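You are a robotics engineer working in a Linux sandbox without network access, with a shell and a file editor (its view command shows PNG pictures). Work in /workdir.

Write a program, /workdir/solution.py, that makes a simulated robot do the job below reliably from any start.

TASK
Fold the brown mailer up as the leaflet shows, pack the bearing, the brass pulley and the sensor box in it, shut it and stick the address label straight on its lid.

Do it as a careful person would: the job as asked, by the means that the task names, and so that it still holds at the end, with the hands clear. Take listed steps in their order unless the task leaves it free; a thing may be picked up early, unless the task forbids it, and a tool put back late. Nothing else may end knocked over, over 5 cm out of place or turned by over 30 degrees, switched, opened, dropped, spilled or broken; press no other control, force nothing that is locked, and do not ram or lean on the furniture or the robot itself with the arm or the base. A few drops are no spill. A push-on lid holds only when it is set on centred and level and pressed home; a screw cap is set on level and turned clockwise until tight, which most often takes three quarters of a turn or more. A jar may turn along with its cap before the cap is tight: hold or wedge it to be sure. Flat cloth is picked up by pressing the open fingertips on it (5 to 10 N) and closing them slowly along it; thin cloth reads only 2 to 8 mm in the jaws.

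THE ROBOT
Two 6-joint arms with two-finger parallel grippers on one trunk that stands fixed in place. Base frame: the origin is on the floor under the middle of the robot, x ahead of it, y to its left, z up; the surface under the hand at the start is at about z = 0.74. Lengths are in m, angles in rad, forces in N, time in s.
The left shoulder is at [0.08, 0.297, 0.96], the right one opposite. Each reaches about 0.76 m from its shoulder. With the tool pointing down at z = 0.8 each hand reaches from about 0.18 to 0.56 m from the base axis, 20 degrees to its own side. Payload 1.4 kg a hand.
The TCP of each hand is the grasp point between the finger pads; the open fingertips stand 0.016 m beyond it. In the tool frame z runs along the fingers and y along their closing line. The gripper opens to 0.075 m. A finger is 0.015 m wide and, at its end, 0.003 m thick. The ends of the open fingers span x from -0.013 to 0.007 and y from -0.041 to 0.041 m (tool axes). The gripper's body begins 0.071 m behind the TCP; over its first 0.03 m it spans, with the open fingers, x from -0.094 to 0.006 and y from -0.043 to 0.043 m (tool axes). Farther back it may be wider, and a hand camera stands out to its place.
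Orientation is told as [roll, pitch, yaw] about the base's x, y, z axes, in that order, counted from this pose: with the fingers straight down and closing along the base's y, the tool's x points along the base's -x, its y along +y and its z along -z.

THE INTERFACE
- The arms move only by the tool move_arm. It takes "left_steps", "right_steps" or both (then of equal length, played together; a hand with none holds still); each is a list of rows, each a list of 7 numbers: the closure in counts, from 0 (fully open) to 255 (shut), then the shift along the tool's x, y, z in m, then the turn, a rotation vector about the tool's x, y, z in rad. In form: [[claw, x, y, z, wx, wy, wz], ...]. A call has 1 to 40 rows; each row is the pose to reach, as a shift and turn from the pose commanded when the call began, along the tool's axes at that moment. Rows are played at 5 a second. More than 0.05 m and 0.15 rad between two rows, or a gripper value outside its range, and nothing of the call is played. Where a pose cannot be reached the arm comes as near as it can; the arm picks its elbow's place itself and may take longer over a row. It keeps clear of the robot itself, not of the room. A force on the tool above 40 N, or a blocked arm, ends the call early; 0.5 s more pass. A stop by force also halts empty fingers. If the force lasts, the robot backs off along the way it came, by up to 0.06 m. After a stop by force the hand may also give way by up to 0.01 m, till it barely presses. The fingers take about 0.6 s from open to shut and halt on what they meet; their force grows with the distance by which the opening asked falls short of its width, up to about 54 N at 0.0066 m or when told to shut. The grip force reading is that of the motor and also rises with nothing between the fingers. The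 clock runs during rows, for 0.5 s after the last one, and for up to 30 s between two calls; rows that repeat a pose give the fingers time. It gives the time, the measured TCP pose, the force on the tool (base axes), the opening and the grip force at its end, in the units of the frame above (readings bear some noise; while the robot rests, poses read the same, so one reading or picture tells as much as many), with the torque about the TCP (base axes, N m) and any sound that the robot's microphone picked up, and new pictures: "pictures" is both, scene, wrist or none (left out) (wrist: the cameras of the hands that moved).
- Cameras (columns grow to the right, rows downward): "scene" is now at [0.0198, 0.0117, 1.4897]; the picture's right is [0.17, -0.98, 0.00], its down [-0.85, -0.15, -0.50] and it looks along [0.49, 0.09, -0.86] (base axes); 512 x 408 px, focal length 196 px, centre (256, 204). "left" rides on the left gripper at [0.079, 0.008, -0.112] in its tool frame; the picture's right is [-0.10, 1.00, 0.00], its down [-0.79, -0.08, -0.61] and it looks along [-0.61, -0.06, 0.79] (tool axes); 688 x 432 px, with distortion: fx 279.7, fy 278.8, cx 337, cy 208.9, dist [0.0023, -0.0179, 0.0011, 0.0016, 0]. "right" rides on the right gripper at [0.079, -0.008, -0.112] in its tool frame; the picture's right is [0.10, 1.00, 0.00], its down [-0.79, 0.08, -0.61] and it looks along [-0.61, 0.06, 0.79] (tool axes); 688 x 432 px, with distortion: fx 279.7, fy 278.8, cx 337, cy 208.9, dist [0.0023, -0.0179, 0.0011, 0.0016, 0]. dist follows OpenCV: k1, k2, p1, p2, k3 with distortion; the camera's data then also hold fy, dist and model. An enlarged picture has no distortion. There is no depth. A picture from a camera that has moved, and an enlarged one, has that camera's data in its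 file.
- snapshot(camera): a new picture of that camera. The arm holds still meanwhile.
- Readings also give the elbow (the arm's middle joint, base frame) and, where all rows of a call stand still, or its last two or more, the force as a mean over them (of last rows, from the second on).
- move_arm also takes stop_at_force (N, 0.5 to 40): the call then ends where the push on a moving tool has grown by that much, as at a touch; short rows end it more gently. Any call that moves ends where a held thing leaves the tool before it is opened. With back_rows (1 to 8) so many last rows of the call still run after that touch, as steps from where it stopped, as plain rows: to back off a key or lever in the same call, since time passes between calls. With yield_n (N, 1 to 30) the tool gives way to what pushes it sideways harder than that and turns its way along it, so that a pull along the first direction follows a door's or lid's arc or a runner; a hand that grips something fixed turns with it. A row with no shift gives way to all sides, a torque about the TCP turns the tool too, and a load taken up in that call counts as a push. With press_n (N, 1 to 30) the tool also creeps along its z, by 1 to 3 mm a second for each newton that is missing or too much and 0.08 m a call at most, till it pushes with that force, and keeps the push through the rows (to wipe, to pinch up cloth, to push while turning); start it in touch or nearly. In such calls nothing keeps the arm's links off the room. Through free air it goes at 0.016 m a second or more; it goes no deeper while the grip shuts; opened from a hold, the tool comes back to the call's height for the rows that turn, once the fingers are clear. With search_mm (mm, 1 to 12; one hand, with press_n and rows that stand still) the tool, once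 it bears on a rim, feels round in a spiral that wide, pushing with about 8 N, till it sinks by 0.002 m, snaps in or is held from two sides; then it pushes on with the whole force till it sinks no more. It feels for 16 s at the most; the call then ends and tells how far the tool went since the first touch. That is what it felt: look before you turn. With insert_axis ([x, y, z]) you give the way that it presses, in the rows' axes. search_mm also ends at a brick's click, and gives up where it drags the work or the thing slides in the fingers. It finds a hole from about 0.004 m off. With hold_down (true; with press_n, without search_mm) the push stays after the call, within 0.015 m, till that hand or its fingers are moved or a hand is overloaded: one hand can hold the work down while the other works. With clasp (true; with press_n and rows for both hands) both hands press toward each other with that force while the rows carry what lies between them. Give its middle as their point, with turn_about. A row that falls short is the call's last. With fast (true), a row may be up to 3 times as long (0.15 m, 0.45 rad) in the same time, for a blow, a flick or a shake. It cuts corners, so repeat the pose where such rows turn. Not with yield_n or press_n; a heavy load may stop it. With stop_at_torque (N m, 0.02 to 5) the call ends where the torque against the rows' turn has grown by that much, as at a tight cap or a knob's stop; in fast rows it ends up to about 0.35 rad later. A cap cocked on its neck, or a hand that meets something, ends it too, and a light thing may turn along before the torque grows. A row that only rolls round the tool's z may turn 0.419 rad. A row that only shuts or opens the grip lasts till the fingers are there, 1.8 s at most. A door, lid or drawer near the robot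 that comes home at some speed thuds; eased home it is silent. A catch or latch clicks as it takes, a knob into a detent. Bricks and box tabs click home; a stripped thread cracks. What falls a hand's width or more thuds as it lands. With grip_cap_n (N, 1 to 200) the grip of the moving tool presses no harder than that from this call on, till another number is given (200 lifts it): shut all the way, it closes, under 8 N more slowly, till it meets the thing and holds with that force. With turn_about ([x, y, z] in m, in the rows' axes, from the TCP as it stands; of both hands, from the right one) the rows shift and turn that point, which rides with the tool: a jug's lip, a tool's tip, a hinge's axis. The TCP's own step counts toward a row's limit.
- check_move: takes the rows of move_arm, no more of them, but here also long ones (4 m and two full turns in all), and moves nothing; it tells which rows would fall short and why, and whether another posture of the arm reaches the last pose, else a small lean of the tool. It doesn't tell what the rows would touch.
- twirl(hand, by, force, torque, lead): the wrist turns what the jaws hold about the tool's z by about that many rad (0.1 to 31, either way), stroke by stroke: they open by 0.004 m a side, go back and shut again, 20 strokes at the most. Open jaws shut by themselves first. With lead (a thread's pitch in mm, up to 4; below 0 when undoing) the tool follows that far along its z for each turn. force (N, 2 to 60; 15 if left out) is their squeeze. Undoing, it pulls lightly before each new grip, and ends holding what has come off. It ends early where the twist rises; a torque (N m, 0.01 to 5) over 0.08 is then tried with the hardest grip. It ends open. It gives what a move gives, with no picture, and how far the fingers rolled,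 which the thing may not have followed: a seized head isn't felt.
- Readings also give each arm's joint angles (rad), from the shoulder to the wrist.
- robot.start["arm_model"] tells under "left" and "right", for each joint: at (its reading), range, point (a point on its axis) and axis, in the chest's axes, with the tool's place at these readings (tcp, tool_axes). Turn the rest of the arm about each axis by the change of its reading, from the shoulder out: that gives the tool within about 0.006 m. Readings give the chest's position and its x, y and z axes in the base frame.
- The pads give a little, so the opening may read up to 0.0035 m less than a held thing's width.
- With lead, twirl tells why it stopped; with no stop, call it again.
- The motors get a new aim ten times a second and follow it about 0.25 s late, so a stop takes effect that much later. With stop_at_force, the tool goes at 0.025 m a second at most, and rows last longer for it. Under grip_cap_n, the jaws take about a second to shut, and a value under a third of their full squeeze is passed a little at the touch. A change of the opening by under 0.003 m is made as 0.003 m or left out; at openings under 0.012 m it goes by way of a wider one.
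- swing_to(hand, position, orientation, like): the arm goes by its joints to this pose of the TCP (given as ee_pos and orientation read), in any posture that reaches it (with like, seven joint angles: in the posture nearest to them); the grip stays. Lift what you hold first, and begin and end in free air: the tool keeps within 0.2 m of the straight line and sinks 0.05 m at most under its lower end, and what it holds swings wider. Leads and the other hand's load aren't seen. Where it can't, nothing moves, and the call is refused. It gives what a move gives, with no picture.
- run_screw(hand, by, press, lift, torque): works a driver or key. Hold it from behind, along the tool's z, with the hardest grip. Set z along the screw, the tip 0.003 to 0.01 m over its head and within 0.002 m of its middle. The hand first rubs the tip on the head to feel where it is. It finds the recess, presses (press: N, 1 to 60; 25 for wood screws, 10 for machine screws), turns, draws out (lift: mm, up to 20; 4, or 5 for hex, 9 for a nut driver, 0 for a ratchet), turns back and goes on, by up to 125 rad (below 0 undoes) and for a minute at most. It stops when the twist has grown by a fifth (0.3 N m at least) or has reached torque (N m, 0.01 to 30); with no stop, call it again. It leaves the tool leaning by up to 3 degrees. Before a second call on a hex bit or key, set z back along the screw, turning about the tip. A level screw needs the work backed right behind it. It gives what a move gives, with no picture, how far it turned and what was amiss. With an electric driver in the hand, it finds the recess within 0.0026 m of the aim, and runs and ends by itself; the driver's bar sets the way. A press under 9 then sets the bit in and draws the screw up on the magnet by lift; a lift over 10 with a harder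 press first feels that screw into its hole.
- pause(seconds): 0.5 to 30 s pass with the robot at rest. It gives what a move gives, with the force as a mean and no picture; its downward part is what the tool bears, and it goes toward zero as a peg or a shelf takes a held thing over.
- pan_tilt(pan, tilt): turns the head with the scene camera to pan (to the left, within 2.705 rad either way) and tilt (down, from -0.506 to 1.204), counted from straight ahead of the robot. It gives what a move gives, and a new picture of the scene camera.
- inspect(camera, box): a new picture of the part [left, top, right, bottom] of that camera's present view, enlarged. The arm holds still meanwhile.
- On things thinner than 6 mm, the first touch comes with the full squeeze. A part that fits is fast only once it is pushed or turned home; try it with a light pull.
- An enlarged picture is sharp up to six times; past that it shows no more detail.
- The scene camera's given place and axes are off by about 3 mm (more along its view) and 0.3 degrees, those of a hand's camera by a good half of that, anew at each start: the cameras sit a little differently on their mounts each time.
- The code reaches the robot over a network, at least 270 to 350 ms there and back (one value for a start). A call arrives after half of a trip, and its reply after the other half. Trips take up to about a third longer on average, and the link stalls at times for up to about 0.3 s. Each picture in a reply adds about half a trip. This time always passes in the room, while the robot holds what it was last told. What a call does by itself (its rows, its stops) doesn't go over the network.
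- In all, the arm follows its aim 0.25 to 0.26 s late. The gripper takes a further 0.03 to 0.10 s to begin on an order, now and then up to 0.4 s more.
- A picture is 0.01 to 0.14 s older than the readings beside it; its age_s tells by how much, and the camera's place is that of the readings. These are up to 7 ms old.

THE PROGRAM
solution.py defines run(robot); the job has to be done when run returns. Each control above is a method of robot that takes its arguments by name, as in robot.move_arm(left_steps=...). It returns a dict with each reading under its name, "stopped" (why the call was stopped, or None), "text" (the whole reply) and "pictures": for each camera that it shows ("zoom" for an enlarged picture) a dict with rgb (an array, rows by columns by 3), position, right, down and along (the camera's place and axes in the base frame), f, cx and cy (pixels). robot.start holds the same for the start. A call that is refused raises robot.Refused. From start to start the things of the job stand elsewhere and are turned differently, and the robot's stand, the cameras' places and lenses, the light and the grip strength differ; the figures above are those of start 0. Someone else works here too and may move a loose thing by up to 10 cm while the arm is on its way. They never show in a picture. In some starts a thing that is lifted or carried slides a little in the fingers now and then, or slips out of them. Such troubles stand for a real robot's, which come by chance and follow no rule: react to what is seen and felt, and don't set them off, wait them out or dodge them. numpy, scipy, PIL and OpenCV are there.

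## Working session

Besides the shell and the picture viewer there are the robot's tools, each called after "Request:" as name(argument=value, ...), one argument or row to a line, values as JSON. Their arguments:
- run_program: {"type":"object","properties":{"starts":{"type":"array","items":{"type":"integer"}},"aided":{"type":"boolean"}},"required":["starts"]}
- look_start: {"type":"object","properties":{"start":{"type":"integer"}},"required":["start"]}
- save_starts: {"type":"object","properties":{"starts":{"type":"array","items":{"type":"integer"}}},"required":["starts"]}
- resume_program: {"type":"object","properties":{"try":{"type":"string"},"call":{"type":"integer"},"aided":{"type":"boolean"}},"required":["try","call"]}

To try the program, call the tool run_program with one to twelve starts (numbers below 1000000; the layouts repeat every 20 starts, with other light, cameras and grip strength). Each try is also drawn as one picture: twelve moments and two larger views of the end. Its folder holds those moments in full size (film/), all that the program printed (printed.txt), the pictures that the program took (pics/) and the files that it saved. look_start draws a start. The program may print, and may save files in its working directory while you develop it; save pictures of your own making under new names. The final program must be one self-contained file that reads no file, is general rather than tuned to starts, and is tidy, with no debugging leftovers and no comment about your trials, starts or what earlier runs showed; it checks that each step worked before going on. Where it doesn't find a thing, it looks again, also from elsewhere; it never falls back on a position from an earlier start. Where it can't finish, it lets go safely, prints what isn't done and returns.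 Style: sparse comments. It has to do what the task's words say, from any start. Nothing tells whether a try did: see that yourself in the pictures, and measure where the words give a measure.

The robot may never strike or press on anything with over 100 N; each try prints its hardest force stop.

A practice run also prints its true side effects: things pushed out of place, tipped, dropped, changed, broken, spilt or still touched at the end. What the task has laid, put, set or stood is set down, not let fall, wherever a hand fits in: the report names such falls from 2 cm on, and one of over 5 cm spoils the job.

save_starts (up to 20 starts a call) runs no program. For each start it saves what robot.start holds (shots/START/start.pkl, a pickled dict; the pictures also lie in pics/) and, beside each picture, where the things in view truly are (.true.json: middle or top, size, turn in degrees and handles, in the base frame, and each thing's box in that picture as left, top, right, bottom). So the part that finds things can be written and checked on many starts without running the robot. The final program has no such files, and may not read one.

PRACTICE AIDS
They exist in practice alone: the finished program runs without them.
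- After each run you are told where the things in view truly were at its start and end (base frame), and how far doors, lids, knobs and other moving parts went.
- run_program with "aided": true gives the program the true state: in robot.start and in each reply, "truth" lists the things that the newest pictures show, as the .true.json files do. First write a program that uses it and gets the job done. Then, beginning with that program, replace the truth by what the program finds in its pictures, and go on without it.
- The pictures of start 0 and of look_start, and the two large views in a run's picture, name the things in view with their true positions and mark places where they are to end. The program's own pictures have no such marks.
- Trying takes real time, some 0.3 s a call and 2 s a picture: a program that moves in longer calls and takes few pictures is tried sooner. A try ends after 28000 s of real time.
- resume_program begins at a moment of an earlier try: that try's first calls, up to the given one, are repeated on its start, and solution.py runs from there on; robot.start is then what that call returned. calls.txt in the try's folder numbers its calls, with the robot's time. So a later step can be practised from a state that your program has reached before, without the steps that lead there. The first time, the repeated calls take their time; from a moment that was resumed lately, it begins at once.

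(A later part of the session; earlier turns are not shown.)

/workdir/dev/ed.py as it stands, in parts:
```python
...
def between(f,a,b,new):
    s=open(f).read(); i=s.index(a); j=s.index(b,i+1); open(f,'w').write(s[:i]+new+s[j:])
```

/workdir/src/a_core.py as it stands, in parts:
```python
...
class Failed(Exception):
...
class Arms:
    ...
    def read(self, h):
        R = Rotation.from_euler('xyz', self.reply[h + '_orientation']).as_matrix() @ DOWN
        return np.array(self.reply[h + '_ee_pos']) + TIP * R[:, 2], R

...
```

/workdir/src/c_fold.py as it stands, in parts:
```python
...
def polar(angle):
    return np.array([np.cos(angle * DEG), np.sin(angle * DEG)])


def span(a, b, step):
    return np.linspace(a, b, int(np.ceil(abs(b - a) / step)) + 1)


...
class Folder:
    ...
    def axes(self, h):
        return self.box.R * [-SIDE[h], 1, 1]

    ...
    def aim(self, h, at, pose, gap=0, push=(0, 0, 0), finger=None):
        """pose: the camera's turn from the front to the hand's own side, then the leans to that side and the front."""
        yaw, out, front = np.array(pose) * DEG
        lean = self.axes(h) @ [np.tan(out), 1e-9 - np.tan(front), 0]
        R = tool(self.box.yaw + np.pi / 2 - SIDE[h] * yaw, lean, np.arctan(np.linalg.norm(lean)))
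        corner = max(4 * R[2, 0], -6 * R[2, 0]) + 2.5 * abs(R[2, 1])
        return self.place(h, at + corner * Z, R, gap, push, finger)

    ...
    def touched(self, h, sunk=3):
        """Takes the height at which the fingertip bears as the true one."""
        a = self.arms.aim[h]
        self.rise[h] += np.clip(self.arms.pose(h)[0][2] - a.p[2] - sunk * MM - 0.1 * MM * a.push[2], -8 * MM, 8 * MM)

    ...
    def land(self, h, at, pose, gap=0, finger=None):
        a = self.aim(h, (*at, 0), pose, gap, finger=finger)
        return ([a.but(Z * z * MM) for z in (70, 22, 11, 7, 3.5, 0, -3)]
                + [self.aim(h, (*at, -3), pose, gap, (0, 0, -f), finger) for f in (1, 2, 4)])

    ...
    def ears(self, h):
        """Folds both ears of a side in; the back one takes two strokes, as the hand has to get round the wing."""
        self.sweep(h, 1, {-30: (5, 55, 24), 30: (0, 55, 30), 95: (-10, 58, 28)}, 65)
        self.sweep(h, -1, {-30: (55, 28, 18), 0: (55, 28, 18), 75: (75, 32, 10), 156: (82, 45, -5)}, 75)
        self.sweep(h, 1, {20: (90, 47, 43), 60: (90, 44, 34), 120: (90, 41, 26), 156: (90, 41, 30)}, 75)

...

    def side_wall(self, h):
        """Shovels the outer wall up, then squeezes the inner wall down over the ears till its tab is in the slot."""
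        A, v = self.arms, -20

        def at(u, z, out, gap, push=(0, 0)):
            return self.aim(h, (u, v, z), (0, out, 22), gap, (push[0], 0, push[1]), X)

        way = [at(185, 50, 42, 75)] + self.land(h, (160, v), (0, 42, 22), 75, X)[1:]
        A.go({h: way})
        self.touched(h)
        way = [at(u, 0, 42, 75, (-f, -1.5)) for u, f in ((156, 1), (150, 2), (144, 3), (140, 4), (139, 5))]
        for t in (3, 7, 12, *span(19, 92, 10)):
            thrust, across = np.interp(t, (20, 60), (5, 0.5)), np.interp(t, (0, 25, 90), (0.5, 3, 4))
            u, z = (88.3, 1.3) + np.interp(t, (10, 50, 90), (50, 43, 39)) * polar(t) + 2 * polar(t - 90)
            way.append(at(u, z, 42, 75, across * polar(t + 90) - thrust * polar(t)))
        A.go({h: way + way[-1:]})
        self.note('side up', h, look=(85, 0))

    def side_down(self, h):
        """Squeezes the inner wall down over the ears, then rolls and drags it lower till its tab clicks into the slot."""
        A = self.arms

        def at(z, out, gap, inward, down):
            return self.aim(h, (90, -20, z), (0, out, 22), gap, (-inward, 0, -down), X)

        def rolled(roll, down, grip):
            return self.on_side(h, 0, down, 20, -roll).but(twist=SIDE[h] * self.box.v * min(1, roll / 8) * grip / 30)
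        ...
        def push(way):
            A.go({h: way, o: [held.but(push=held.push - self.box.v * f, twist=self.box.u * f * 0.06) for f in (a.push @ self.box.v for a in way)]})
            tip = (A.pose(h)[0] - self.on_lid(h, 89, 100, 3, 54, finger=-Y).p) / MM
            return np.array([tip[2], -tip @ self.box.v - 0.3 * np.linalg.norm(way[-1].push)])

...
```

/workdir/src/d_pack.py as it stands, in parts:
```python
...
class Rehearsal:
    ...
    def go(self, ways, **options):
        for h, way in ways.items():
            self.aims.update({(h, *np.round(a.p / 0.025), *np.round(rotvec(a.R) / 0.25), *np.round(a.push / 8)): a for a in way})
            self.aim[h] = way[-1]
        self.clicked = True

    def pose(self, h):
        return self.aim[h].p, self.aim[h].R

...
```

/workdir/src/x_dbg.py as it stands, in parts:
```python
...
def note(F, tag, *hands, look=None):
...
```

```bash
cd /workdir && ./lg 088 'side up|top bent|top free|FAILED' | head -120; ./lg 089
```

```text
## 088_start60
FAILED the sensor box cannot be picked up
## 088_start61
123 [368] top bent: r(75 -28 39) e(5 -1 -1) g70 F(-1 1 -1) fw=87 rbe=83 rfe=90 rlw=-3.2 rwt=2.7
125 [371] top free: r(169 -23 110) e(4 -3 -1) g74 F(1 -3 0)
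129 [384] top bent: r(81 -28 42) e(11 -1 2) g70 F(2 0 2) fw=87 rbe=83 rfe=90 riw=26 rlw=-3.2 rwt=101
131 [387] top free: r(168 -23 110) e(3 -3 0) g74 F(-1 0 0)
134 [398] side up: r(58 -26 67) e(-3 -2 3) g74 F(4 0 0)
163 [471] top bent: l(79 -25 39) e(9 2 -3) g70 F(2 0 2) lbe=90 lfe=88 liw=28 lwt=108 rbe=90 rfe=90 riw=106 row=90 rwt=74
165 [474] top free: l(167 -21 110) e(2 -1 -3) g74 F(1 -5 0)
168 [484] side up: l(57 -27 71) e(-4 -3 2) g74 F(5 -2 2)
## 088_start62
137 [400] top bent: r(80 -26 39) e(10 1 0) g70 F(2 -2 1) fw=85 rbe=84 rfe=88 riw=43 rlw=2.3 rwt=92
139 [403] top free: r(166 -21 111) e(1 -1 0) g73 F(0 1 -2)
142 [413] side up: r(59 -25 67) e(-1 -1 2) g73 F(4 -2 0)
177 [495] top bent: l(77 -25 42) e(7 2 2) g70 F(2 -1 2) lbe=90 lfe=88 liw=26 low=2.3 lwt=108 rbe=90 rfe=90 riw=104 row=90 rwt=77
179 [498] top free: l(166 -21 112) e(1 -1 1) g73 F(0 -5 -1)
182 [508] side up: l(59 -28 68) e(-2 -4 2) g73 F(5 -3 2)
## 088_start63
100 [312] top bent: r(73 -28 37) e(3 -1 -4) g70 F(2 -2 0) fw=86 rbe=83 rfe=90 riw=2.4 rlw=-2.0 rwt=3.2
102 [315] top free: r(166 -21 109) e(1 -1 -3) g73 F(2 -3 0)
106 [328] top bent: r(78 -27 41) e(8 0 0) g70 F(2 0 2) fw=86 rbe=83 rfe=90 riw=27 rlw=-2.0 rwt=106
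108 [331] top free: r(166 -22 110) e(1 -2 -2) g73 F(1 -1 0)
111 [342] side up: r(58 -25 68) e(-3 -1 2) g73 F(3 -1 1)
146 [426] top bent: l(76 -26 42) e(5 1 1) g71 F(3 -2 1) lbe=90 lfe=88 liw=28 lwt=107 rbe=90 rfe=90 riw=105 row=90 rwt=75
148 [429] top free: l(164 -21 111) e(-1 -1 0) g74 F(1 -4 0)
151 [440] side up: l(56 -27 71) e(-4 -3 4) g74 F(4 -2 0)
## 088_start64
FAILED the pulley cannot be found
## 088_start65
148 [421] top bent: r(69 -25 40) e(-1 2 0) g70 F(1 -1 1) fw=85 rbe=88 rfe=88 riw=124 rlw=-2.3 rwt=21
150 [423] top free: r(164 -18 107) e(-1 2 -3) g73 F(2 -5 0)
153 [434] side up: r(58 -19 65) e(-3 5 1) g74 F(4 -2 1)
FAILED a side wall does not latch
## 088_start66
130 [382] top bent: r(79 -28 41) e(8 -1 0) g71 F(2 -1 2) fw=88 rbe=82 rfe=87 riw=25 rlw=4.6 rwt=110
132 [385] top free: r(165 -20 112) e(0 0 0) g74 F(-3 2 0)
135 [395] side up: r(59 -28 70) e(-1 -4 2) g74 F(5 -1 1)
164 [469] top bent: l(82 -24 40) e(12 3 -2) g70 F(3 -1 1) lbe=90 lfe=90 liw=25 lwt=105 rbe=89 rfe=90 riw=101 row=90 rwt=79
166 [472] top free: l(167 -21 112) e(2 -1 -1) g73 F(1 -4 -1)
169 [483] side up: l(59 -26 65) e(-1 -2 -1) g73 F(4 -1 1)
## 088_start67
FAILED the pulley cannot be found
## 088_start69
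126 [384] top bent: r(79 -31 44) e(9 -4 -1) g70 F(4 -3 2) fw=89 lbe=-8 rbe=84 rfe=87 riw=25 row=3.7 rwt=112
128 [387] top free: r(164 -24 117) e(-1 -4 1) g73 F(1 -5 0)
131 [397] side up: r(58 -31 74) e(-2 -7 3) g73 F(5 -4 1)
166 [483] top bent: l(78 -28 39) e(7 0 -1) g70 F(3 -2 1) lbe=90 lfe=89 liw=25 low=5 lwt=114 rbe=90 rfe=90 riw=102 row=90 rwt=79
168 [486] top free: l(167 -19 112) e(2 1 0) g74 F(0 -1 -1)
171 [496] side up: l(60 -25 67) e(-1 -1 1) g74 F(4 0 1)
## 088_start71
126 [380] top bent: r(79 -28 42) e(9 -1 1) g70 F(2 0 2) fw=86 rbe=84 rfe=89 riw=30 rlw=5 rwt=103
128 [384] top free: r(165 -20 112) e(0 0 0) g73 F(2 -6 0)
131 [394] side up: r(60 -26 69) e(-1 -2 2) g73 F(6 -1 1)
166 [478] top bent: l(77 -27 41) e(7 0 1) g70 F(3 -3 3) lbe=90 lfe=89 liw=26 lwt=109 rbe=90 rfe=90 riw=101 row=90 rwt=79
168 [481] top free: l(165 -21 112) e(0 -1 1) g73 F(1 -3 0)
171 [491] side up: l(58 -27 70) e(-3 -3 4) g73 F(4 0 2)
## 088_start73
121 [374] top bent: r(79 -26 42) e(9 1 -1) g70 F(2 0 2) fw=88 rbe=85 rfe=88 riw=30 rlw=3.4 rwt=106
123 [377] top free: r(165 -22 112) e(0 -2 -1) g73 F(3 -6 0)
127 [389] side up: r(58 -26 74) e(-2 -2 6) g75 F(6 -1 1)
162 [472] top bent: l(76 -26 41) e(6 1 1) g70 F(3 1 1) lbe=90 lfe=89 liw=24 low=2.8 lwt=111 rbe=90 rfe=90 riw=101 row=90 rwt=79
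164 [476] top free: l(165 -20 111) e(0 0 -1) g73 F(0 -5 -1)
167 [486] side up: l(60 -26 67) e(-1 -2 2) g73 F(5 -1 0)
## 088_start76
FAILED the front wall does not stay up
## 089_start65
resumed ears1 mismatch 0.0005
147 [417] edge: r(162 -25 10) e(-4 2 -3) g70 F(3 0 -2) l(60 -57 27) e(3 4 -2) g2 F(1 -1 18)
148 [421] top bent: r(69 -27 36) e(-2 1 -4) g70 F(2 -1 1) bw=80 fw=85 rbe=88 rfe=88 riw=2.8 rwt=4.0
150 [424] top free: r(164 -18 107) e(-1 2 -3) g73 F(0 -2 -1)
151 look (414 29 -90) seen 0.71 err(-3 -1 0.2) right top=-15 | fw=85 lbe=-12 rfe=88 riw=2.8 rlw=-2.3 rwt=4.0
153 [433] edge: r(159 -24 12) e(-6 3 -1) g71 F(4 3 -1) l(60 -57 27) e(3 4 -3) g2 F(1 -1 18)
154 [436] top bent: r(75 -23 38) e(4 4 -2) g70 F(2 0 2) fw=85 rbe=88 rfe=88 riw=22 rlw=-2.3 row=2.0 rwt=116
156 [439] top free: r(164 -17 109) e(-1 3 -2) g75 F(3 -6 -1)
157 look (414 29 -90) seen 0.68 err(-3 -1 0.3) right top=45 | fw=85 lbe=-12 rfe=88 riw=10 rlw=-2.3 rwt=60
159 [449] side up: r(92 -14 50) e(32 10 -15) g75 F(13 -1 4)
!! stopped in row 6 (right hand): the held thing left the tool; the commanded pose is now the 5 of 6 []
163 [458] stroke 0: r(118 -15 17) e(33 5 -2) g17 F(6 2 3) fw=86 lbe=-12 rbe=88 rfe=88 riw=9 row=19 rwt=84
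!! stopped in row 7 (right hand): the held thing left the tool; the commanded pose is now the 6 of 9 []
166 [464] stroke 1: r(127 -33 7) e(31 -13 -13) g3 F(4 2 7) fw=86 lbe=-12 rbe=88 rfe=88 riw=12 rwt=106
168 [467] stroke 2: r(128 -32 7) e(43 -12 -13) g3 F(7 0 7) fw=86 lbe=-12 rbe=88 rfe=88 riw=6 rwt=93
170 [470] stroke 3: r(130 -33 8) e(38 -13 -13) g2 F(-2 5 7) fw=87 lbe=-12 rbe=88 rfe=88 riw=8 rwt=105
172 [473] stroke 4: r(128 -32 7) e(43 -12 -13) g3 F(8 0 6) fw=86 lbe=-12 rbe=88 rfe=88 riw=6 rwt=93
174 [477] stroke 5: r(128 -32 5) e(43 -12 -15) g3 F(7 1 0) fw=86 lbe=-12 rbe=88 rfe=88 riw=3.4 rwt=96
176 [480] tilted: r(117 -29 12) e(38 -8 -29) g27 F(11 0 2) fw=86 lbe=-12 rbe=88 rfe=88 riw=8 rwt=80
!! stopped in row 2 (right hand): the held thing left the tool; the commanded pose is now the 1 of 7 []
179 [485] ridge: r(106 -39 6) e(25 -18 -33) g25 F(3 1 13) fw=86 lbe=-12 rbe=88 rfe=88 riw=6 row=22 rwt=50
183 [493] stroke 0: r(95 -24 17) e(10 -4 -3) g26 F(2 1 4) fw=86 lbe=-12 rbe=88 rfe=111 riw=11 row=52 rwt=56
185 [496] stroke 1: r(92 -25 22) e(-4 -5 2) g25 F(0 0 16) fw=86 rbe=88 rfe=162 riw=11 rlw=-2.3 row=70 rwt=56
187 [499] stroke 2: r(96 -26 16) e(11 -6 -4) g25 F(3 -1 8) fw=86 lbe=-12 rbe=88 rfe=108 riw=11 row=51 rwt=56
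189 [502] stroke 3: r(81 -27 32) e(-11 -7 12) g6 F(-4 -1 18) fw=87 rbe=97 rfe=131 riw=-13 rlw=-2.3 row=92 rwt=29
191 [505] stroke 4: r(84 -25 30) e(-1 -5 11) g6 F(3 -4 17) fw=86 rbe=88 rfe=91 riw=-12 rlw=-2.3 row=78 rwt=28
193 [509] stroke 5: r(85 -24 31) e(0 -4 12) g6 F(0 -3 9) fw=86 rbe=88 rfe=91 riw=-11 rlw=-2.3 row=78 rwt=28
195 [512] tilted: r(78 -26 35) e(-1 -5 -6) g26 F(0 2 -1) fw=87 rbe=88 rfe=114 riw=-5 rlw=-2.3 row=66 rwt=14
197 [516] ridge: r(101 -56 2) e(20 -35 -38) g24 F(2 3 24) fw=86 lbe=-12 rbe=88 rfe=91 riw=2.2 row=31 rwt=48
201 [524] stroke 0: r(96 -33 21) e(11 -13 2) g21 F(2 -1 8) fw=86 lbe=-12 rbe=88 rfe=91 row=54 rwt=44
203 [527] stroke 1: r(99 -41 26) e(3 -21 6) g20 F(14 -2 22) fw=91 lbe=-12 rbe=88 rfe=87 row=55 rwt=73
205 [530] stroke 2: r(106 -40 22) e(21 -20 2) g20 F(5 -2 15) fw=90 lbe=-12 rbe=88 rfe=89 row=38 rwt=73
207 [533] stroke 3: r(78 -37 41) e(-14 -17 21) g4 F(-4 -5 25) fw=87 lbe=-12 rbe=101 rfe=144 riw=-6 row=92 rwt=17
209 [536] stroke 4: r(79 -31 29) e(-6 -11 9) g3 F(3 -4 15) fw=86 lbe=-12 rbe=88 rfe=116 riw=-5 row=86 rwt=10
211 [540] stroke 5: r(79 -30 30) e(-6 -10 10) g3 F(1 -2 10) fw=86 lbe=-12 rbe=88 rfe=116 riw=-5 row=85 rwt=11
213 [543] tilted: r(78 -30 35) e(-2 -8 -6) g26 F(0 2 -1) fw=86 lbe=-12 rbe=88 rfe=125 riw=-3.6 row=66 rwt=12
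!! stopped in row 5 (right hand): the force on the tool passed its limit at 40 N (the reading 4 of 8 []
216 [549] ridge: r(102 -56 4) e(22 -35 -36) g24 F(1 2 19) fw=86 lbe=-12 rbe=88 rfe=91 riw=2.0 row=33 rwt=42
220 [557] stroke 0: r(97 -37 22) e(12 -17 2) g19 F(2 -2 8) fw=86 lbe=-12 rbe=88 rfe=91 riw=2.0 row=57 rwt=44
222 [560] stroke 1: r(98 -42 28) e(2 -22 7) g18 F(11 -2 23) fw=90 lbe=-12 rbe=88 rfe=87 row=58 rwt=62
224 [563] stroke 2: r(106 -41 22) e(21 -21 3) g19 F(6 -3 16) fw=91 lbe=-12 rbe=88 rfe=88 row=41 rwt=67
226 [566] stroke 3: r(89 -39 40) e(-3 -19 19) g7 F(-2 -5 25) fw=87 lbe=-12 rbe=88 rfe=95 riw=-6 row=80 rwt=34
228 [569] stroke 4: r(82 -35 32) e(-3 -15 12) g5 F(3 -2 19) fw=87 lbe=-12 rbe=88 rfe=102 riw=-3.5 row=81 rwt=15
230 [573] stroke 5: r(82 -35 31) e(-3 -15 11) g5 F(4 -5 10) fw=86 lbe=-12 rbe=88 rfe=108 riw=-3.0 row=80 rwt=16
FAILED a side wall does not latch
```

```bash
cd /workdir && cat > /tmp/e.py <<'EOF'
exec(open('/workdir/dev/ed.py').read())
between(C, "    def side_wall(self, h):", "    def side_down(self, h):", '''    def side_wall(self, h):
        """Shovels the outer wall up; a finger that has slid over it instead is held back by the ears."""
        A, v = self.arms, -20

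        def at(u, z, push=(0, 0)):
            return self.aim(h, (u, v, z), (0, 42, 22), 75, (push[0], 0, push[1]), X)

        for most in (6, 8, 7, 9):
            A.go({h: [at(185, 50)] + self.land(h, (160, v), (0, 42, 22), 75, X)[1:]})
            self.touched(h)
            way = [at(u, 0, (-most * f, -2)) for u, f in ((156, 0.2), (150, 0.35), (144, 0.55), (140, 0.75), (139, 1), (139, 1))]
            for t in (3, 7, 12, *span(19, 92, 10)):
                thrust, across = np.interp(t, (20, 60), (most, 0.5)), np.interp(t, (0, 25, 90), (0.5, 3, 4))
                u, z = (88.3, 1.3) + np.interp(t, (10, 50, 90), (50, 43, 39)) * polar(t) + 2 * polar(t - 90)
                way.append(at(u, z, across * polar(t + 90) - thrust * polar(t)))
            A.go({h: way + way[-1:]})
            self.note('side up', h, look=(85, 0))
            if (A.pose(h)[0] - way[-1].p) @ self.axes(h) @ X < 0.014:
                return
            A.go({h: [at(122, 38), at(150, 45)]})
        raise Failed('a side wall does not come up')

''')
EOF
python3 /tmp/e.py; cat dev/ed.py; grep -n "def side_" src/c_fold.py; ./mk side1 'STEPWISE=True;PEEK=("arc","top bent","side up","stroke","ridge")'
```

```text
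A,B,C,D,E,XD=['/workdir/src/'+f for f in ('a_core.py','b_see.py','c_fold.py','d_pack.py','e_job.py','x_dbg.py')]
def sub(f,a,b,n=1):
    s=open(f).read(); assert s.count(a)>=1,(f,a); open(f,'w').write(s.replace(a,b) if n==0 else s.replace(a,b,n))
def between(f,a,b,new):
    s=open(f).read(); i=s.index(a); j=s.index(b,i+1); open(f,'w').write(s[:i]+new+s[j:])
260:    def side_top(self, h, thrust=4):
281:    def side_wall(self, h):
303:    def side_down(self, h):
```

Request:
resume_program(
  try="088_start65",
  call=145,
  aided=true,
)

```text
start 65: the program ran to its end; ended at 474 s after 43 calls; force stops 0; side effects: spares box front is still touched; picture: runs/090_start65/film.png
truly, at the start (base frame, m): brown mailer middle [0.458, -0.097, 0.741], turned -55.0 degrees; bearing middle [0.674, 0.143, 0.749], turned -14.0 degrees; brown mailer inside top [0.461, -0.095, 0.743], turned -55.0 degrees; brass pulley middle [0.557, 0.192, 0.753], turned 25.0 degrees; sensor box middle [0.469, 0.202, 0.753], turned -81.0 degrees; address label middle [0.599, -0.495, 0.815], turned -60.0 degrees; brown mailer front wall middle [0.394, -0.141, 0.741], turned to 0.0 degrees (shut 90.0, open 0.0); brown mailer right front ear middle [0.456, -0.229, 0.741], turned to -0.0 degrees (shut 90.0, open 0.0); brown mailer left front ear middle [0.334, -0.052, 0.741], turned to -0.0 degrees (shut 90.0, open 0.0); brown mailer right outer wall middle [0.523, -0.191, 0.741], turned to -0.0 degrees (shut 90.0, open 0.0); brown mailer left outer wall middle [0.392, -0.002, 0.741], turned to -0.0 degrees (shut 90.0, open 0.0); brown mailer right wall top middle [0.54, -0.216, 0.741], turned to -0.0 degrees (shut 90.0, open 0.0); brown mailer left wall top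 middle [0.375, 0.022, 0.741], turned to -0.0 degrees (shut 90.0, open 0.0); brown mailer right inner wall middle [0.557, -0.24, 0.741], turned to -0.0 degrees (shut 90.0, open 0.0); brown mailer back wall middle [0.522, -0.052, 0.741], turned to -0.0 degrees (shut 90.0, open 0.0); brown mailer left inner wall middle [0.359, 0.046, 0.741], turned to -0.0 degrees (shut 90.0, open 0.0)
truly, at the end (base frame, m): brown mailer middle [0.42, 0.036, 0.743], turned -88.0 degrees; brown mailer inside top [0.424, 0.036, 0.745], turned -88.0 degrees; sensor box middle [0.508, 0.32, 0.753], turned 0.0 degrees; address label middle [0.599, -0.495, 0.815], turned -60.0 degrees; brown mailer right wall top middle [0.421, -0.049, 0.797], turned to 80.5 degrees (shut 90.0, open 0.0); brown mailer left front ear middle [0.363, 0.142, 0.766], turned to -1.1 degrees (shut 90.0, open 0.0); brown mailer right front ear middle [0.392, -0.05, 0.768], turned to 89.4 degrees (shut 90.0, open 0.0); brown mailer right inner wall middle [0.422, -0.045, 0.771], turned to 98.6 degrees (shut 90.0, open 0.0); brown mailer right outer wall middle [0.422, -0.052, 0.77], turned to 89.5 degrees (shut 90.0, open 0.0); brown mailer front wall middle [0.367, 0.034, 0.768], turned to 87.5 degrees (shut 90.0, open 0.0); brown mailer right back ear middle [0.452, -0.048, 0.77], turned to 89.4 degrees (shut 90.0, open 0.0); brown mailer left outer wall middle [0.416, 0.151, 0.743], turned to 0.7 degrees (shut 90.0, open 0.0); brown mailer right lid wing middle [0.475, -0.058, 0.848], turned to -2.3 degrees (shut 90.0, open 0.0); brown mailer left wall top middle [0.415, 0.181, 0.744], turned to 1.0 degrees (shut 90.0, open 0.0); brown mailer left back ear middle [0.473, 0.145, 0.77], turned to -12.2 degrees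 (shut 90.0, open 0.0); brown mailer left inner wall middle [0.414, 0.21, 0.745], turned to 0.2 degrees (shut 90.0, open 0.0)
truly, parts that move: brown mailer front wall turns from 90 (shut) to 0 (open) degrees: 0 at the start, 0 to 87.5 on the way, 87.5 at the end; brown mailer right front ear turns from 90 (shut) to 0 (open) degrees: -0 at the start, -0 to 91.8 on the way, 89.4 at the end; brown mailer left front ear turns from 90 (shut) to 0 (open) degrees: -0 at the start, -1.2 to -0 on the way, -1.1 at the end; brown mailer right outer wall turns from 90 (shut) to 0 (open) degrees: -0 at the start, -0.1 to 90.5 on the way, 89.5 at the end; brown mailer left outer wall turns from 90 (shut) to 0 (open) degrees: -0 at the start, -0 to 0.7 on the way, 0.7 at the end; brown mailer right wall top turns from 90 (shut) to 0 (open) degrees: -0 at the start, -0 to 132.5 on the way, 80.5 at the end; brown mailer left wall top turns from 90 (shut) to 0 (open) degrees: -0 at the start, -0 to 1 on the way, 1 at the end; brown mailer right inner wall turns from 90 (shut) to 0 (open) degrees: -0 at the start, -0 to 98.7 on the way, 98.6 at the end
```

```bash
cd /workdir && ./lg 090
```

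```text
## 090_start65
resumed ears1 mismatch 0.0005
147 [417] edge: r(162 -25 8) e(-4 2 -4) g71 F(4 1 -2) l(60 -57 27) e(3 4 -2) g2 F(1 -1 18)
148 [418] arc: r(162 -25 14) e(-3 2 -3) g70 F(4 0 0) fw=85 lbe=-12 rbe=88 rfe=88 row=2.8
150 [420] arc: r(161 -24 19) e(-3 3 -2) g71 F(3 1 -3) fw=85 lbe=-12 rbe=88 rfe=88 riw=2.2 row=4.1 rwt=2.6
152 [421] arc: r(161 -25 21) e(-3 3 -4) g71 F(4 0 -1) fw=85 lbe=-12 rbe=88 rfe=88 riw=3.1 row=4.5 rwt=3.6
154 [423] arc: r(160 -25 25) e(-2 2 -4) g70 F(4 0 0) fw=85 lbe=-12 rbe=88 rfe=88 riw=3.8 row=6 rwt=4.4
156 [424] arc: r(158 -25 37) e(0 3 -5) g70 F(3 0 -1) fw=85 lbe=-12 rbe=88 rfe=88 riw=6 row=10 rwt=7
158 [426] arc: r(153 -25 48) e(3 3 -6) g70 F(6 -1 -2) fw=85 lbe=-12 rbe=88 rfe=88 riw=10 rlw=-2.3 row=12 rwt=11
160 [427] arc: r(147 -25 58) e(8 3 -7) g71 F(5 -4 1) fw=85 lbe=-12 rbe=88 rfe=88 riw=14 rlw=-2.3 row=12 rwt=17
162 [428] arc: r(131 -24 66) e(5 3 -2) g70 F(5 -4 2) fw=85 lbe=-12 rbe=88 rfe=88 riw=17 rlw=-2.3 row=6 rwt=42
164 [430] arc: r(107 -24 67) e(-3 3 4) g70 F(2 -2 3) fw=85 lbe=-12 rbe=88 rfe=88 riw=17 rlw=-2.3 rwt=74
166 [431] arc: r(81 -23 62) e(-12 4 7) g70 F(1 -2 4) fw=85 lbe=-12 rbe=88 rfe=88 riw=16 rlw=-2.3 rwt=103
168 [433] arc: r(65 -23 51) e(-12 4 4) g70 F(1 -3 2) bw=80 fw=85 rbe=88 rfe=88 riw=15 rlw=-2.3 rwt=122
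170 [434] top bent: r(60 -22 43) e(-10 5 4) g70 F(-1 1 2) bw=80 fw=85 rbe=88 rfe=88 riw=14 rlw=-2.3 rwt=132
172 [437] top free: r(164 -16 109) e(-1 4 -1) g73 F(0 -3 -2)
173 look (414 29 -90) seen 0.65 err(-3 -1 0.3) right top=51 | bw=80 fw=85 lbe=-12 rfe=88 riw=5 rlw=-2.3 rwt=70
175 [447] side up: r(91 -12 52) e(31 12 -13) g74 F(15 -1 7) fw=86 lbe=-12 rbe=88 rfe=88 riw=5 rlw=-2.3 row=33 rwt=73
179 [457] side up: r(55 -30 61) e(-6 -6 -3) g74 F(4 0 1) fw=86 lbe=-12 rbe=90 rfe=89 riw=5 rlw=-2.3 row=89 rwt=69
183 [464] stroke 0: r(75 -18 16) e(-10 2 -3) g19 F(-3 0 1) bw=82 fw=86 lbe=-12 rbe=89 rfe=89 riw=84 row=89 rwt=83
185 [467] stroke 1: r(84 -22 14) e(-12 -2 -6) g20 F(-1 3 13) CLICK bw=83 fw=86 lbe=-12 rbe=90 rfe=90 riw=99 row=90 rwt=82
== side1: call 187 sim 470 real 204
```

```bash
cd /workdir && cat src/d_pack.py
```

```text
# ---------------------------------------------------------------- room for the hands

FINGER = ((-4, 6, 2.5, 0), (-15, 6, 4.5, 13), (-27, 6, 6.5, 26), (-45, 7, 13, 43), (-63, 8, 20, 60), (-94, 9, 25, 72))
JAWS = np.array([(x, s * t, -z) for *ends, t, z in FINGER for x in (*ends, sum(ends) / 2) for s in (-1, 1)]) * MM
BODY = np.array([(x, y, z) for x in (68, 97) for y in (-14, 14) for z in (114, 142)] + [(x, 0, 125) for x in (20, 45)]
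                + [(x, y, 98) for x in (-94, -44, 6) for y in (-43, 43)]
                + [(-44 + r * c, r * s, z) for r, z in ((29, 130), (45, 170), (45, 215)) for c, s in map(polar, range(0, 360, 45))]) * [MM, MM, -MM]
PARK = {h: Aim([0.25, 0.5 * SIDE[h], 0.99], DOWN, OPEN) for h in HANDS}
WIDE = {h: Aim([0.12, 0.58 * SIDE[h], 0.99], tool(0.5 * SIDE[h]), OPEN) for h in HANDS}


def hull(a):
    """Points on the hand."""
    return a.p + np.vstack([JAWS + np.sign(JAWS) * Y * a.gap / 2, BODY]) @ a.R.T


class Solid(Box):
    """An upright thing with a rounded rectangle for its foot; sizes are in mm."""

    def __init__(self, centre, yaw, half, radius, top):
        super().__init__(centre, yaw)
        self.half, self.radius, self.top = np.array(half) * MM, radius * MM, top * MM

    def beside(self, P):
        q = abs((P - self.centre) @ self.R)[..., :2] - self.half
        return np.linalg.norm(np.maximum(q, 0), axis=-1) + np.minimum(q.max(-1), 0) - self.radius

    def distance(self, P):
        return np.maximum(self.beside(P), P[..., 2] - TABLE - self.top).min()


TRUNK = [Solid((0, 0), 0, (154, 430), 0, 155)] + [Solid(shoulder(h), 0, (0, 0), 65, 300) for h in HANDS]


def room(h, a, solids):
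    """How much room the hand has at this aim, from the things round it, the robot and the ends of its reach."""
    P = hull(a)
    return min([(inverse(h, a.p, a.R)[1] - 0.06) / 10, P[-len(BODY):, 2].min() - TABLE - 0.005] + [s.distance(P) for s in TRUNK + solids])


def route(h, start, end, height, solids):
    """Aims that lift the hand to this height, or higher where things are in the way, and take it by its joints over the end."""
    def raised(a, height):
        return a.but(Z * max(0, TABLE + height - hull(a)[:, 2].min()), push=0 * Z, twist=0 * Z)

    def across(height):
        a, b = (inverse(h, raised(c, height).p, c.R)[0] for c in (start, end))
        return [raised(Aim(*forward(h, a + (b - a) * t)[:2], end.gap), height) for t in (0.2, 0.4, 0.6, 0.8)]

    def space(height):
        return min([0.01] + [s.distance(hull(a)) for a in across(height) for s in solids]) - height / 50

    height = max(height + np.array([0, 0.025, 0.05, 0.09]), key=space)
    return [start.but(push=0 * Z, twist=0 * Z), raised(start, height)] + across(height) + [raised(end, height)]


def moved(box, P):
    """Carries points from a mailer at the origin to this one."""
    return box.centre + (P - TABLE * Z) @ box.R.T


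def rim_points(folds):
    shapes = outlines(Box((0, 0), 0), folds)
    return np.vstack([a + (np.roll(a, -1, 0) - a) * t for a in shapes for t in (0, 1 / 3, 2 / 3)])


class Rehearsal:
    """Stands in for the arms and notes their aims, to choose a place for the mailer before the steps are taken."""

    def __init__(self, folds, edge, *steps):
        self.aim, self.aims, self.edge = {}, {}, edge
        folder = Folder(self, Box((0, 0), 0))
        self.aim = {h: folder.aside(h) for h in HANDS}
        for step, h in steps:
            step(folder, h)
        self.cloud = np.vstack([rim_points(folds)] + [hull(a) for a in self.aims.values()])

    def go(self, ways, **options):
        for h, way in ways.items():
            self.aims.update({(h, *np.round(a.p / 0.025), *np.round(rotvec(a.R) / 0.25), *np.round(a.push / 8)): a for a in way})
            self.aim[h] = way[-1]
        self.clicked = True

    def pose(self, h):
        return self.aim[h].p, self.aim[h].R

    def gap(self, h):
        return self.aim[h].gap

    def settle(self, *hands, **options):
        pass

    def clearance(self, box, solids, front):
        """The room that the mailer and the hands have from the things round them and from the table's edge."""
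        P = moved(box, self.cloud)
        return min([box.centre[0] - front - self.edge] + [s.distance(P) for s in TRUNK + solids])

    def freedom(self, box, arms):
        """The room that the commands have from the robot's body and from the ends of its reach."""
        aims = [(key[0], a.but(p=moved(box, a.p), R=box.R @ a.R, push=box.R @ a.push, twist=box.R @ a.twist)) for key, a in self.aims.items()]
        near = np.vstack([hull(Aim(*arms.command(h, a), a.gap)) for h, a in aims])
        return min([inverse(h, a.p, a.R)[1] / 10 for h, a in aims] + [s.distance(near) for s in TRUNK])

    def best_place(self, x, y, turns, solids, front, arms):
        """The place nearest to x, y that leaves enough room, and that room."""
        best = (-np.inf, None, None)
        shifts = itertools.product(np.arange(-0.06, 0.051, 0.01), np.arange(-0.06, 0.17, 0.02), turns)
        for cost, dx, dy, turn in sorted((np.hypot(dx, dy / 2) / 20 + abs(turn) / 1e4, dx, dy, turn) for dx, dy, turn in shifts):
            box = Box((x + dx, y + dy), (turn - 90) * DEG)
            if 0.018 - cost > best[0] and (space := min(0.018, self.clearance(box, solids, front))) - cost > best[0]:
                space = min(space, self.freedom(box, arms))
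                best = max(best, (space - cost, box, space), key=lambda b: b[0])
        return best[1:]


# ---------------------------------------------------------------- sliding the flat blank

NOTCHES = [(np.array([s * u, v, 0]), np.r_[polar(way), 0] * (s, 1, 0), np.cos(cone * DEG)) for s in (-1, 1)  # place, way out, width
           for u, v, way, cone in ((138, 58, 45, 40), (138, -58, -45, 40), (79, 206, 35, 30))]
MIDDLE, SWEEP = (0, 41), 0.222


def between(a, b, t):
    """The blank part of the way from one place to another."""
    turned = Box((0, 0), a.yaw + (b.yaw - a.yaw) * t)
    return Box(a.at(*MIDDLE) * (1 - t) + b.at(*MIDDLE) * t - turned.at(*MIDDLE), turned.yaw)


def fingertip(h, p, yaw, lean):
    """The aim for a shut fingertip on the table; yaw and lean count from the line to the shoulder."""
    az = np.arctan2(*(p - shoulder(h))[1::-1])
    R = tool(az + yaw * DEG * SIDE[h], -heading(az) + 0.6 * Y * SIDE[h], lean * DEG)
    return Aim(p + Z * MM * (max(4 * R[2, 0], -6 * R[2, 0]) + 2.5 * abs(R[2, 1])), R, 0)


def glide(h, a, way):
    """Near 1 where a fingertip slides freely this way, 0 where friction makes the soft arm dig it in."""
    p, _, points, axes = forward(h, inverse(h, a.p, a.R)[0])
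    J = np.cross(axes, p - points)
    give = J.T @ (J[:, 2] / STIFFNESS)
    return 1 - give @ units(way) / give[2]


def best_cage(path, solids, front):
    """Two opposite notches of the blank for the fingertips, and how to hold the hands, along these places."""
    @functools.cache
    def holds(h, k):
        at, out, _ = NOTCHES[k]
        tips, options = [path[0].at(*at + 20 * out)] + [box.at(*at) for box in path], []
        for pose in itertools.product((-40, 0, 40, 80), (-8, 0, 10, 22, 34)):
            aims = [fingertip(h, p, *pose) for p in tips]
            free = min(glide(h, a, b.p - a.p) for a, b in zip(aims[1:], aims[2:]))
            space = min(0.02, (free - 0.25) / 15, min(p[0] for p in tips) - front - 0.01)
            if space > -0.01:
                space = min(space, *(room(h, a, solids) for a in aims))
            options.append((space - abs(pose[1] - 5) / 1e4 - abs(pose[0]) / 1e5, pose, np.array([hull(a) for a in aims])))
        return sorted(options, key=lambda o: -o[0])[:4]

    best = (-np.inf, None)
    for i, j in itertools.permutations(range(len(NOTCHES)), 2):
        line = unit(NOTCHES[i][0] - NOTCHES[j][0])
        opposed = min(line @ NOTCHES[i][1] - NOTCHES[i][2], -line @ NOTCHES[j][1] - NOTCHES[j][2])
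        if opposed > 0 and min(box.R[1] @ line for box in path) > 0.2:
            for a, b in itertools.product(holds('left', i), holds('right', j)):
                apart = np.linalg.norm(a[2][:, :, None] - b[2][:, None], axis=-1).min()
                score = min(a[0], b[0], (apart - 0.04) / 2) + opposed / 100 + (a[0] + b[0]) / 10
                best = max(best, (score, {'left': (NOTCHES[i][:2], a[1]), 'right': (NOTCHES[j][:2], b[1])}), key=lambda c: c[0])
    return best


# ---------------------------------------------------------------- the parts

SHAPES = {'bearing': ((0, 0), 23.5, 18), 'pulley': ((0, 0), 21, 26), 'sensor box': ((39, 22), 0, 26)}
PACKING = {'bearing': (42, (16, 8), (30, 16), (35, 20), (35, 29)),  # the hand's lean, then the way in the mailer
           'pulley': (23, (-4, -16), (6, -24), (33, -24), (35, -17)),
           'sensor box': (36, (-27, 0), (-27, 2))}


class Part(Solid):
    def __init__(self, name, centre, yaw=0.0):
        super().__init__(centre, yaw, *SHAPES[name])
        self.name, self.width, self.round = name, 2 * (self.half[1] + self.radius), not self.half[0]

    def grip(self, yaw, lean, roll, gap, above=0.0):
        """The aim for jaws round the part, leaning toward the camera and rolled to one side."""
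        R = tool(yaw, -heading(yaw), lean * DEG) @ rot(X * roll * DEG)
        p = self.centre + R @ [2 * MM, 0, 9 * MM]
        p[2] = TABLE + above + (0.004 if self.round else 0.011) + 0.006 * abs(np.sin(lean * DEG)) + abs(roll) * 0.0003
        return Aim(p, R, gap)

    def best_grip(self, solids, leans, askew=False):
        """The room that the left hand has at best, with the yaw, lean, roll and opening for it."""
        turns = range(0, 360, 15) if self.round else [t + k for t in (0, 180) for k in ((0, -28, 28) if askew else (0,))]
        rolls = (0, -14, 14) if askew and not self.round else (0,)
        options = []
        for turn, lean, roll, gap in itertools.product(turns, leans, rolls, (OPEN, self.width + 0.014)):
            grip, skew = (self.yaw + turn * DEG, lean, roll, gap), (not self.round and turn % 180 > 0) + (roll != 0)
            if gap == OPEN or not skew:
                space = min(room('left', self.grip(*grip, z), solids) for z in (0, 0.06))
                options.append((min(space, 0.012) + gap / 4 - abs(lean - leans[0]) / 2e4 - skew / 400 + np.cos(grip[0]) / 1e3, space, grip))
        return max(options)[1:]


def on_label(at, way, slope, gap):
    """The aim for jaws that hold the label's near end by its faces, sloping down that way and a little askew."""
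    across, along = np.cross(Z, way), np.cos(slope * DEG) * way - np.sin(slope * DEG) * Z
    y, z = np.cross(across, along), polar(-30) @ (along, across)
    return Aim(at, np.column_stack([np.cross(y, z), y, z]), gap * MM)
```

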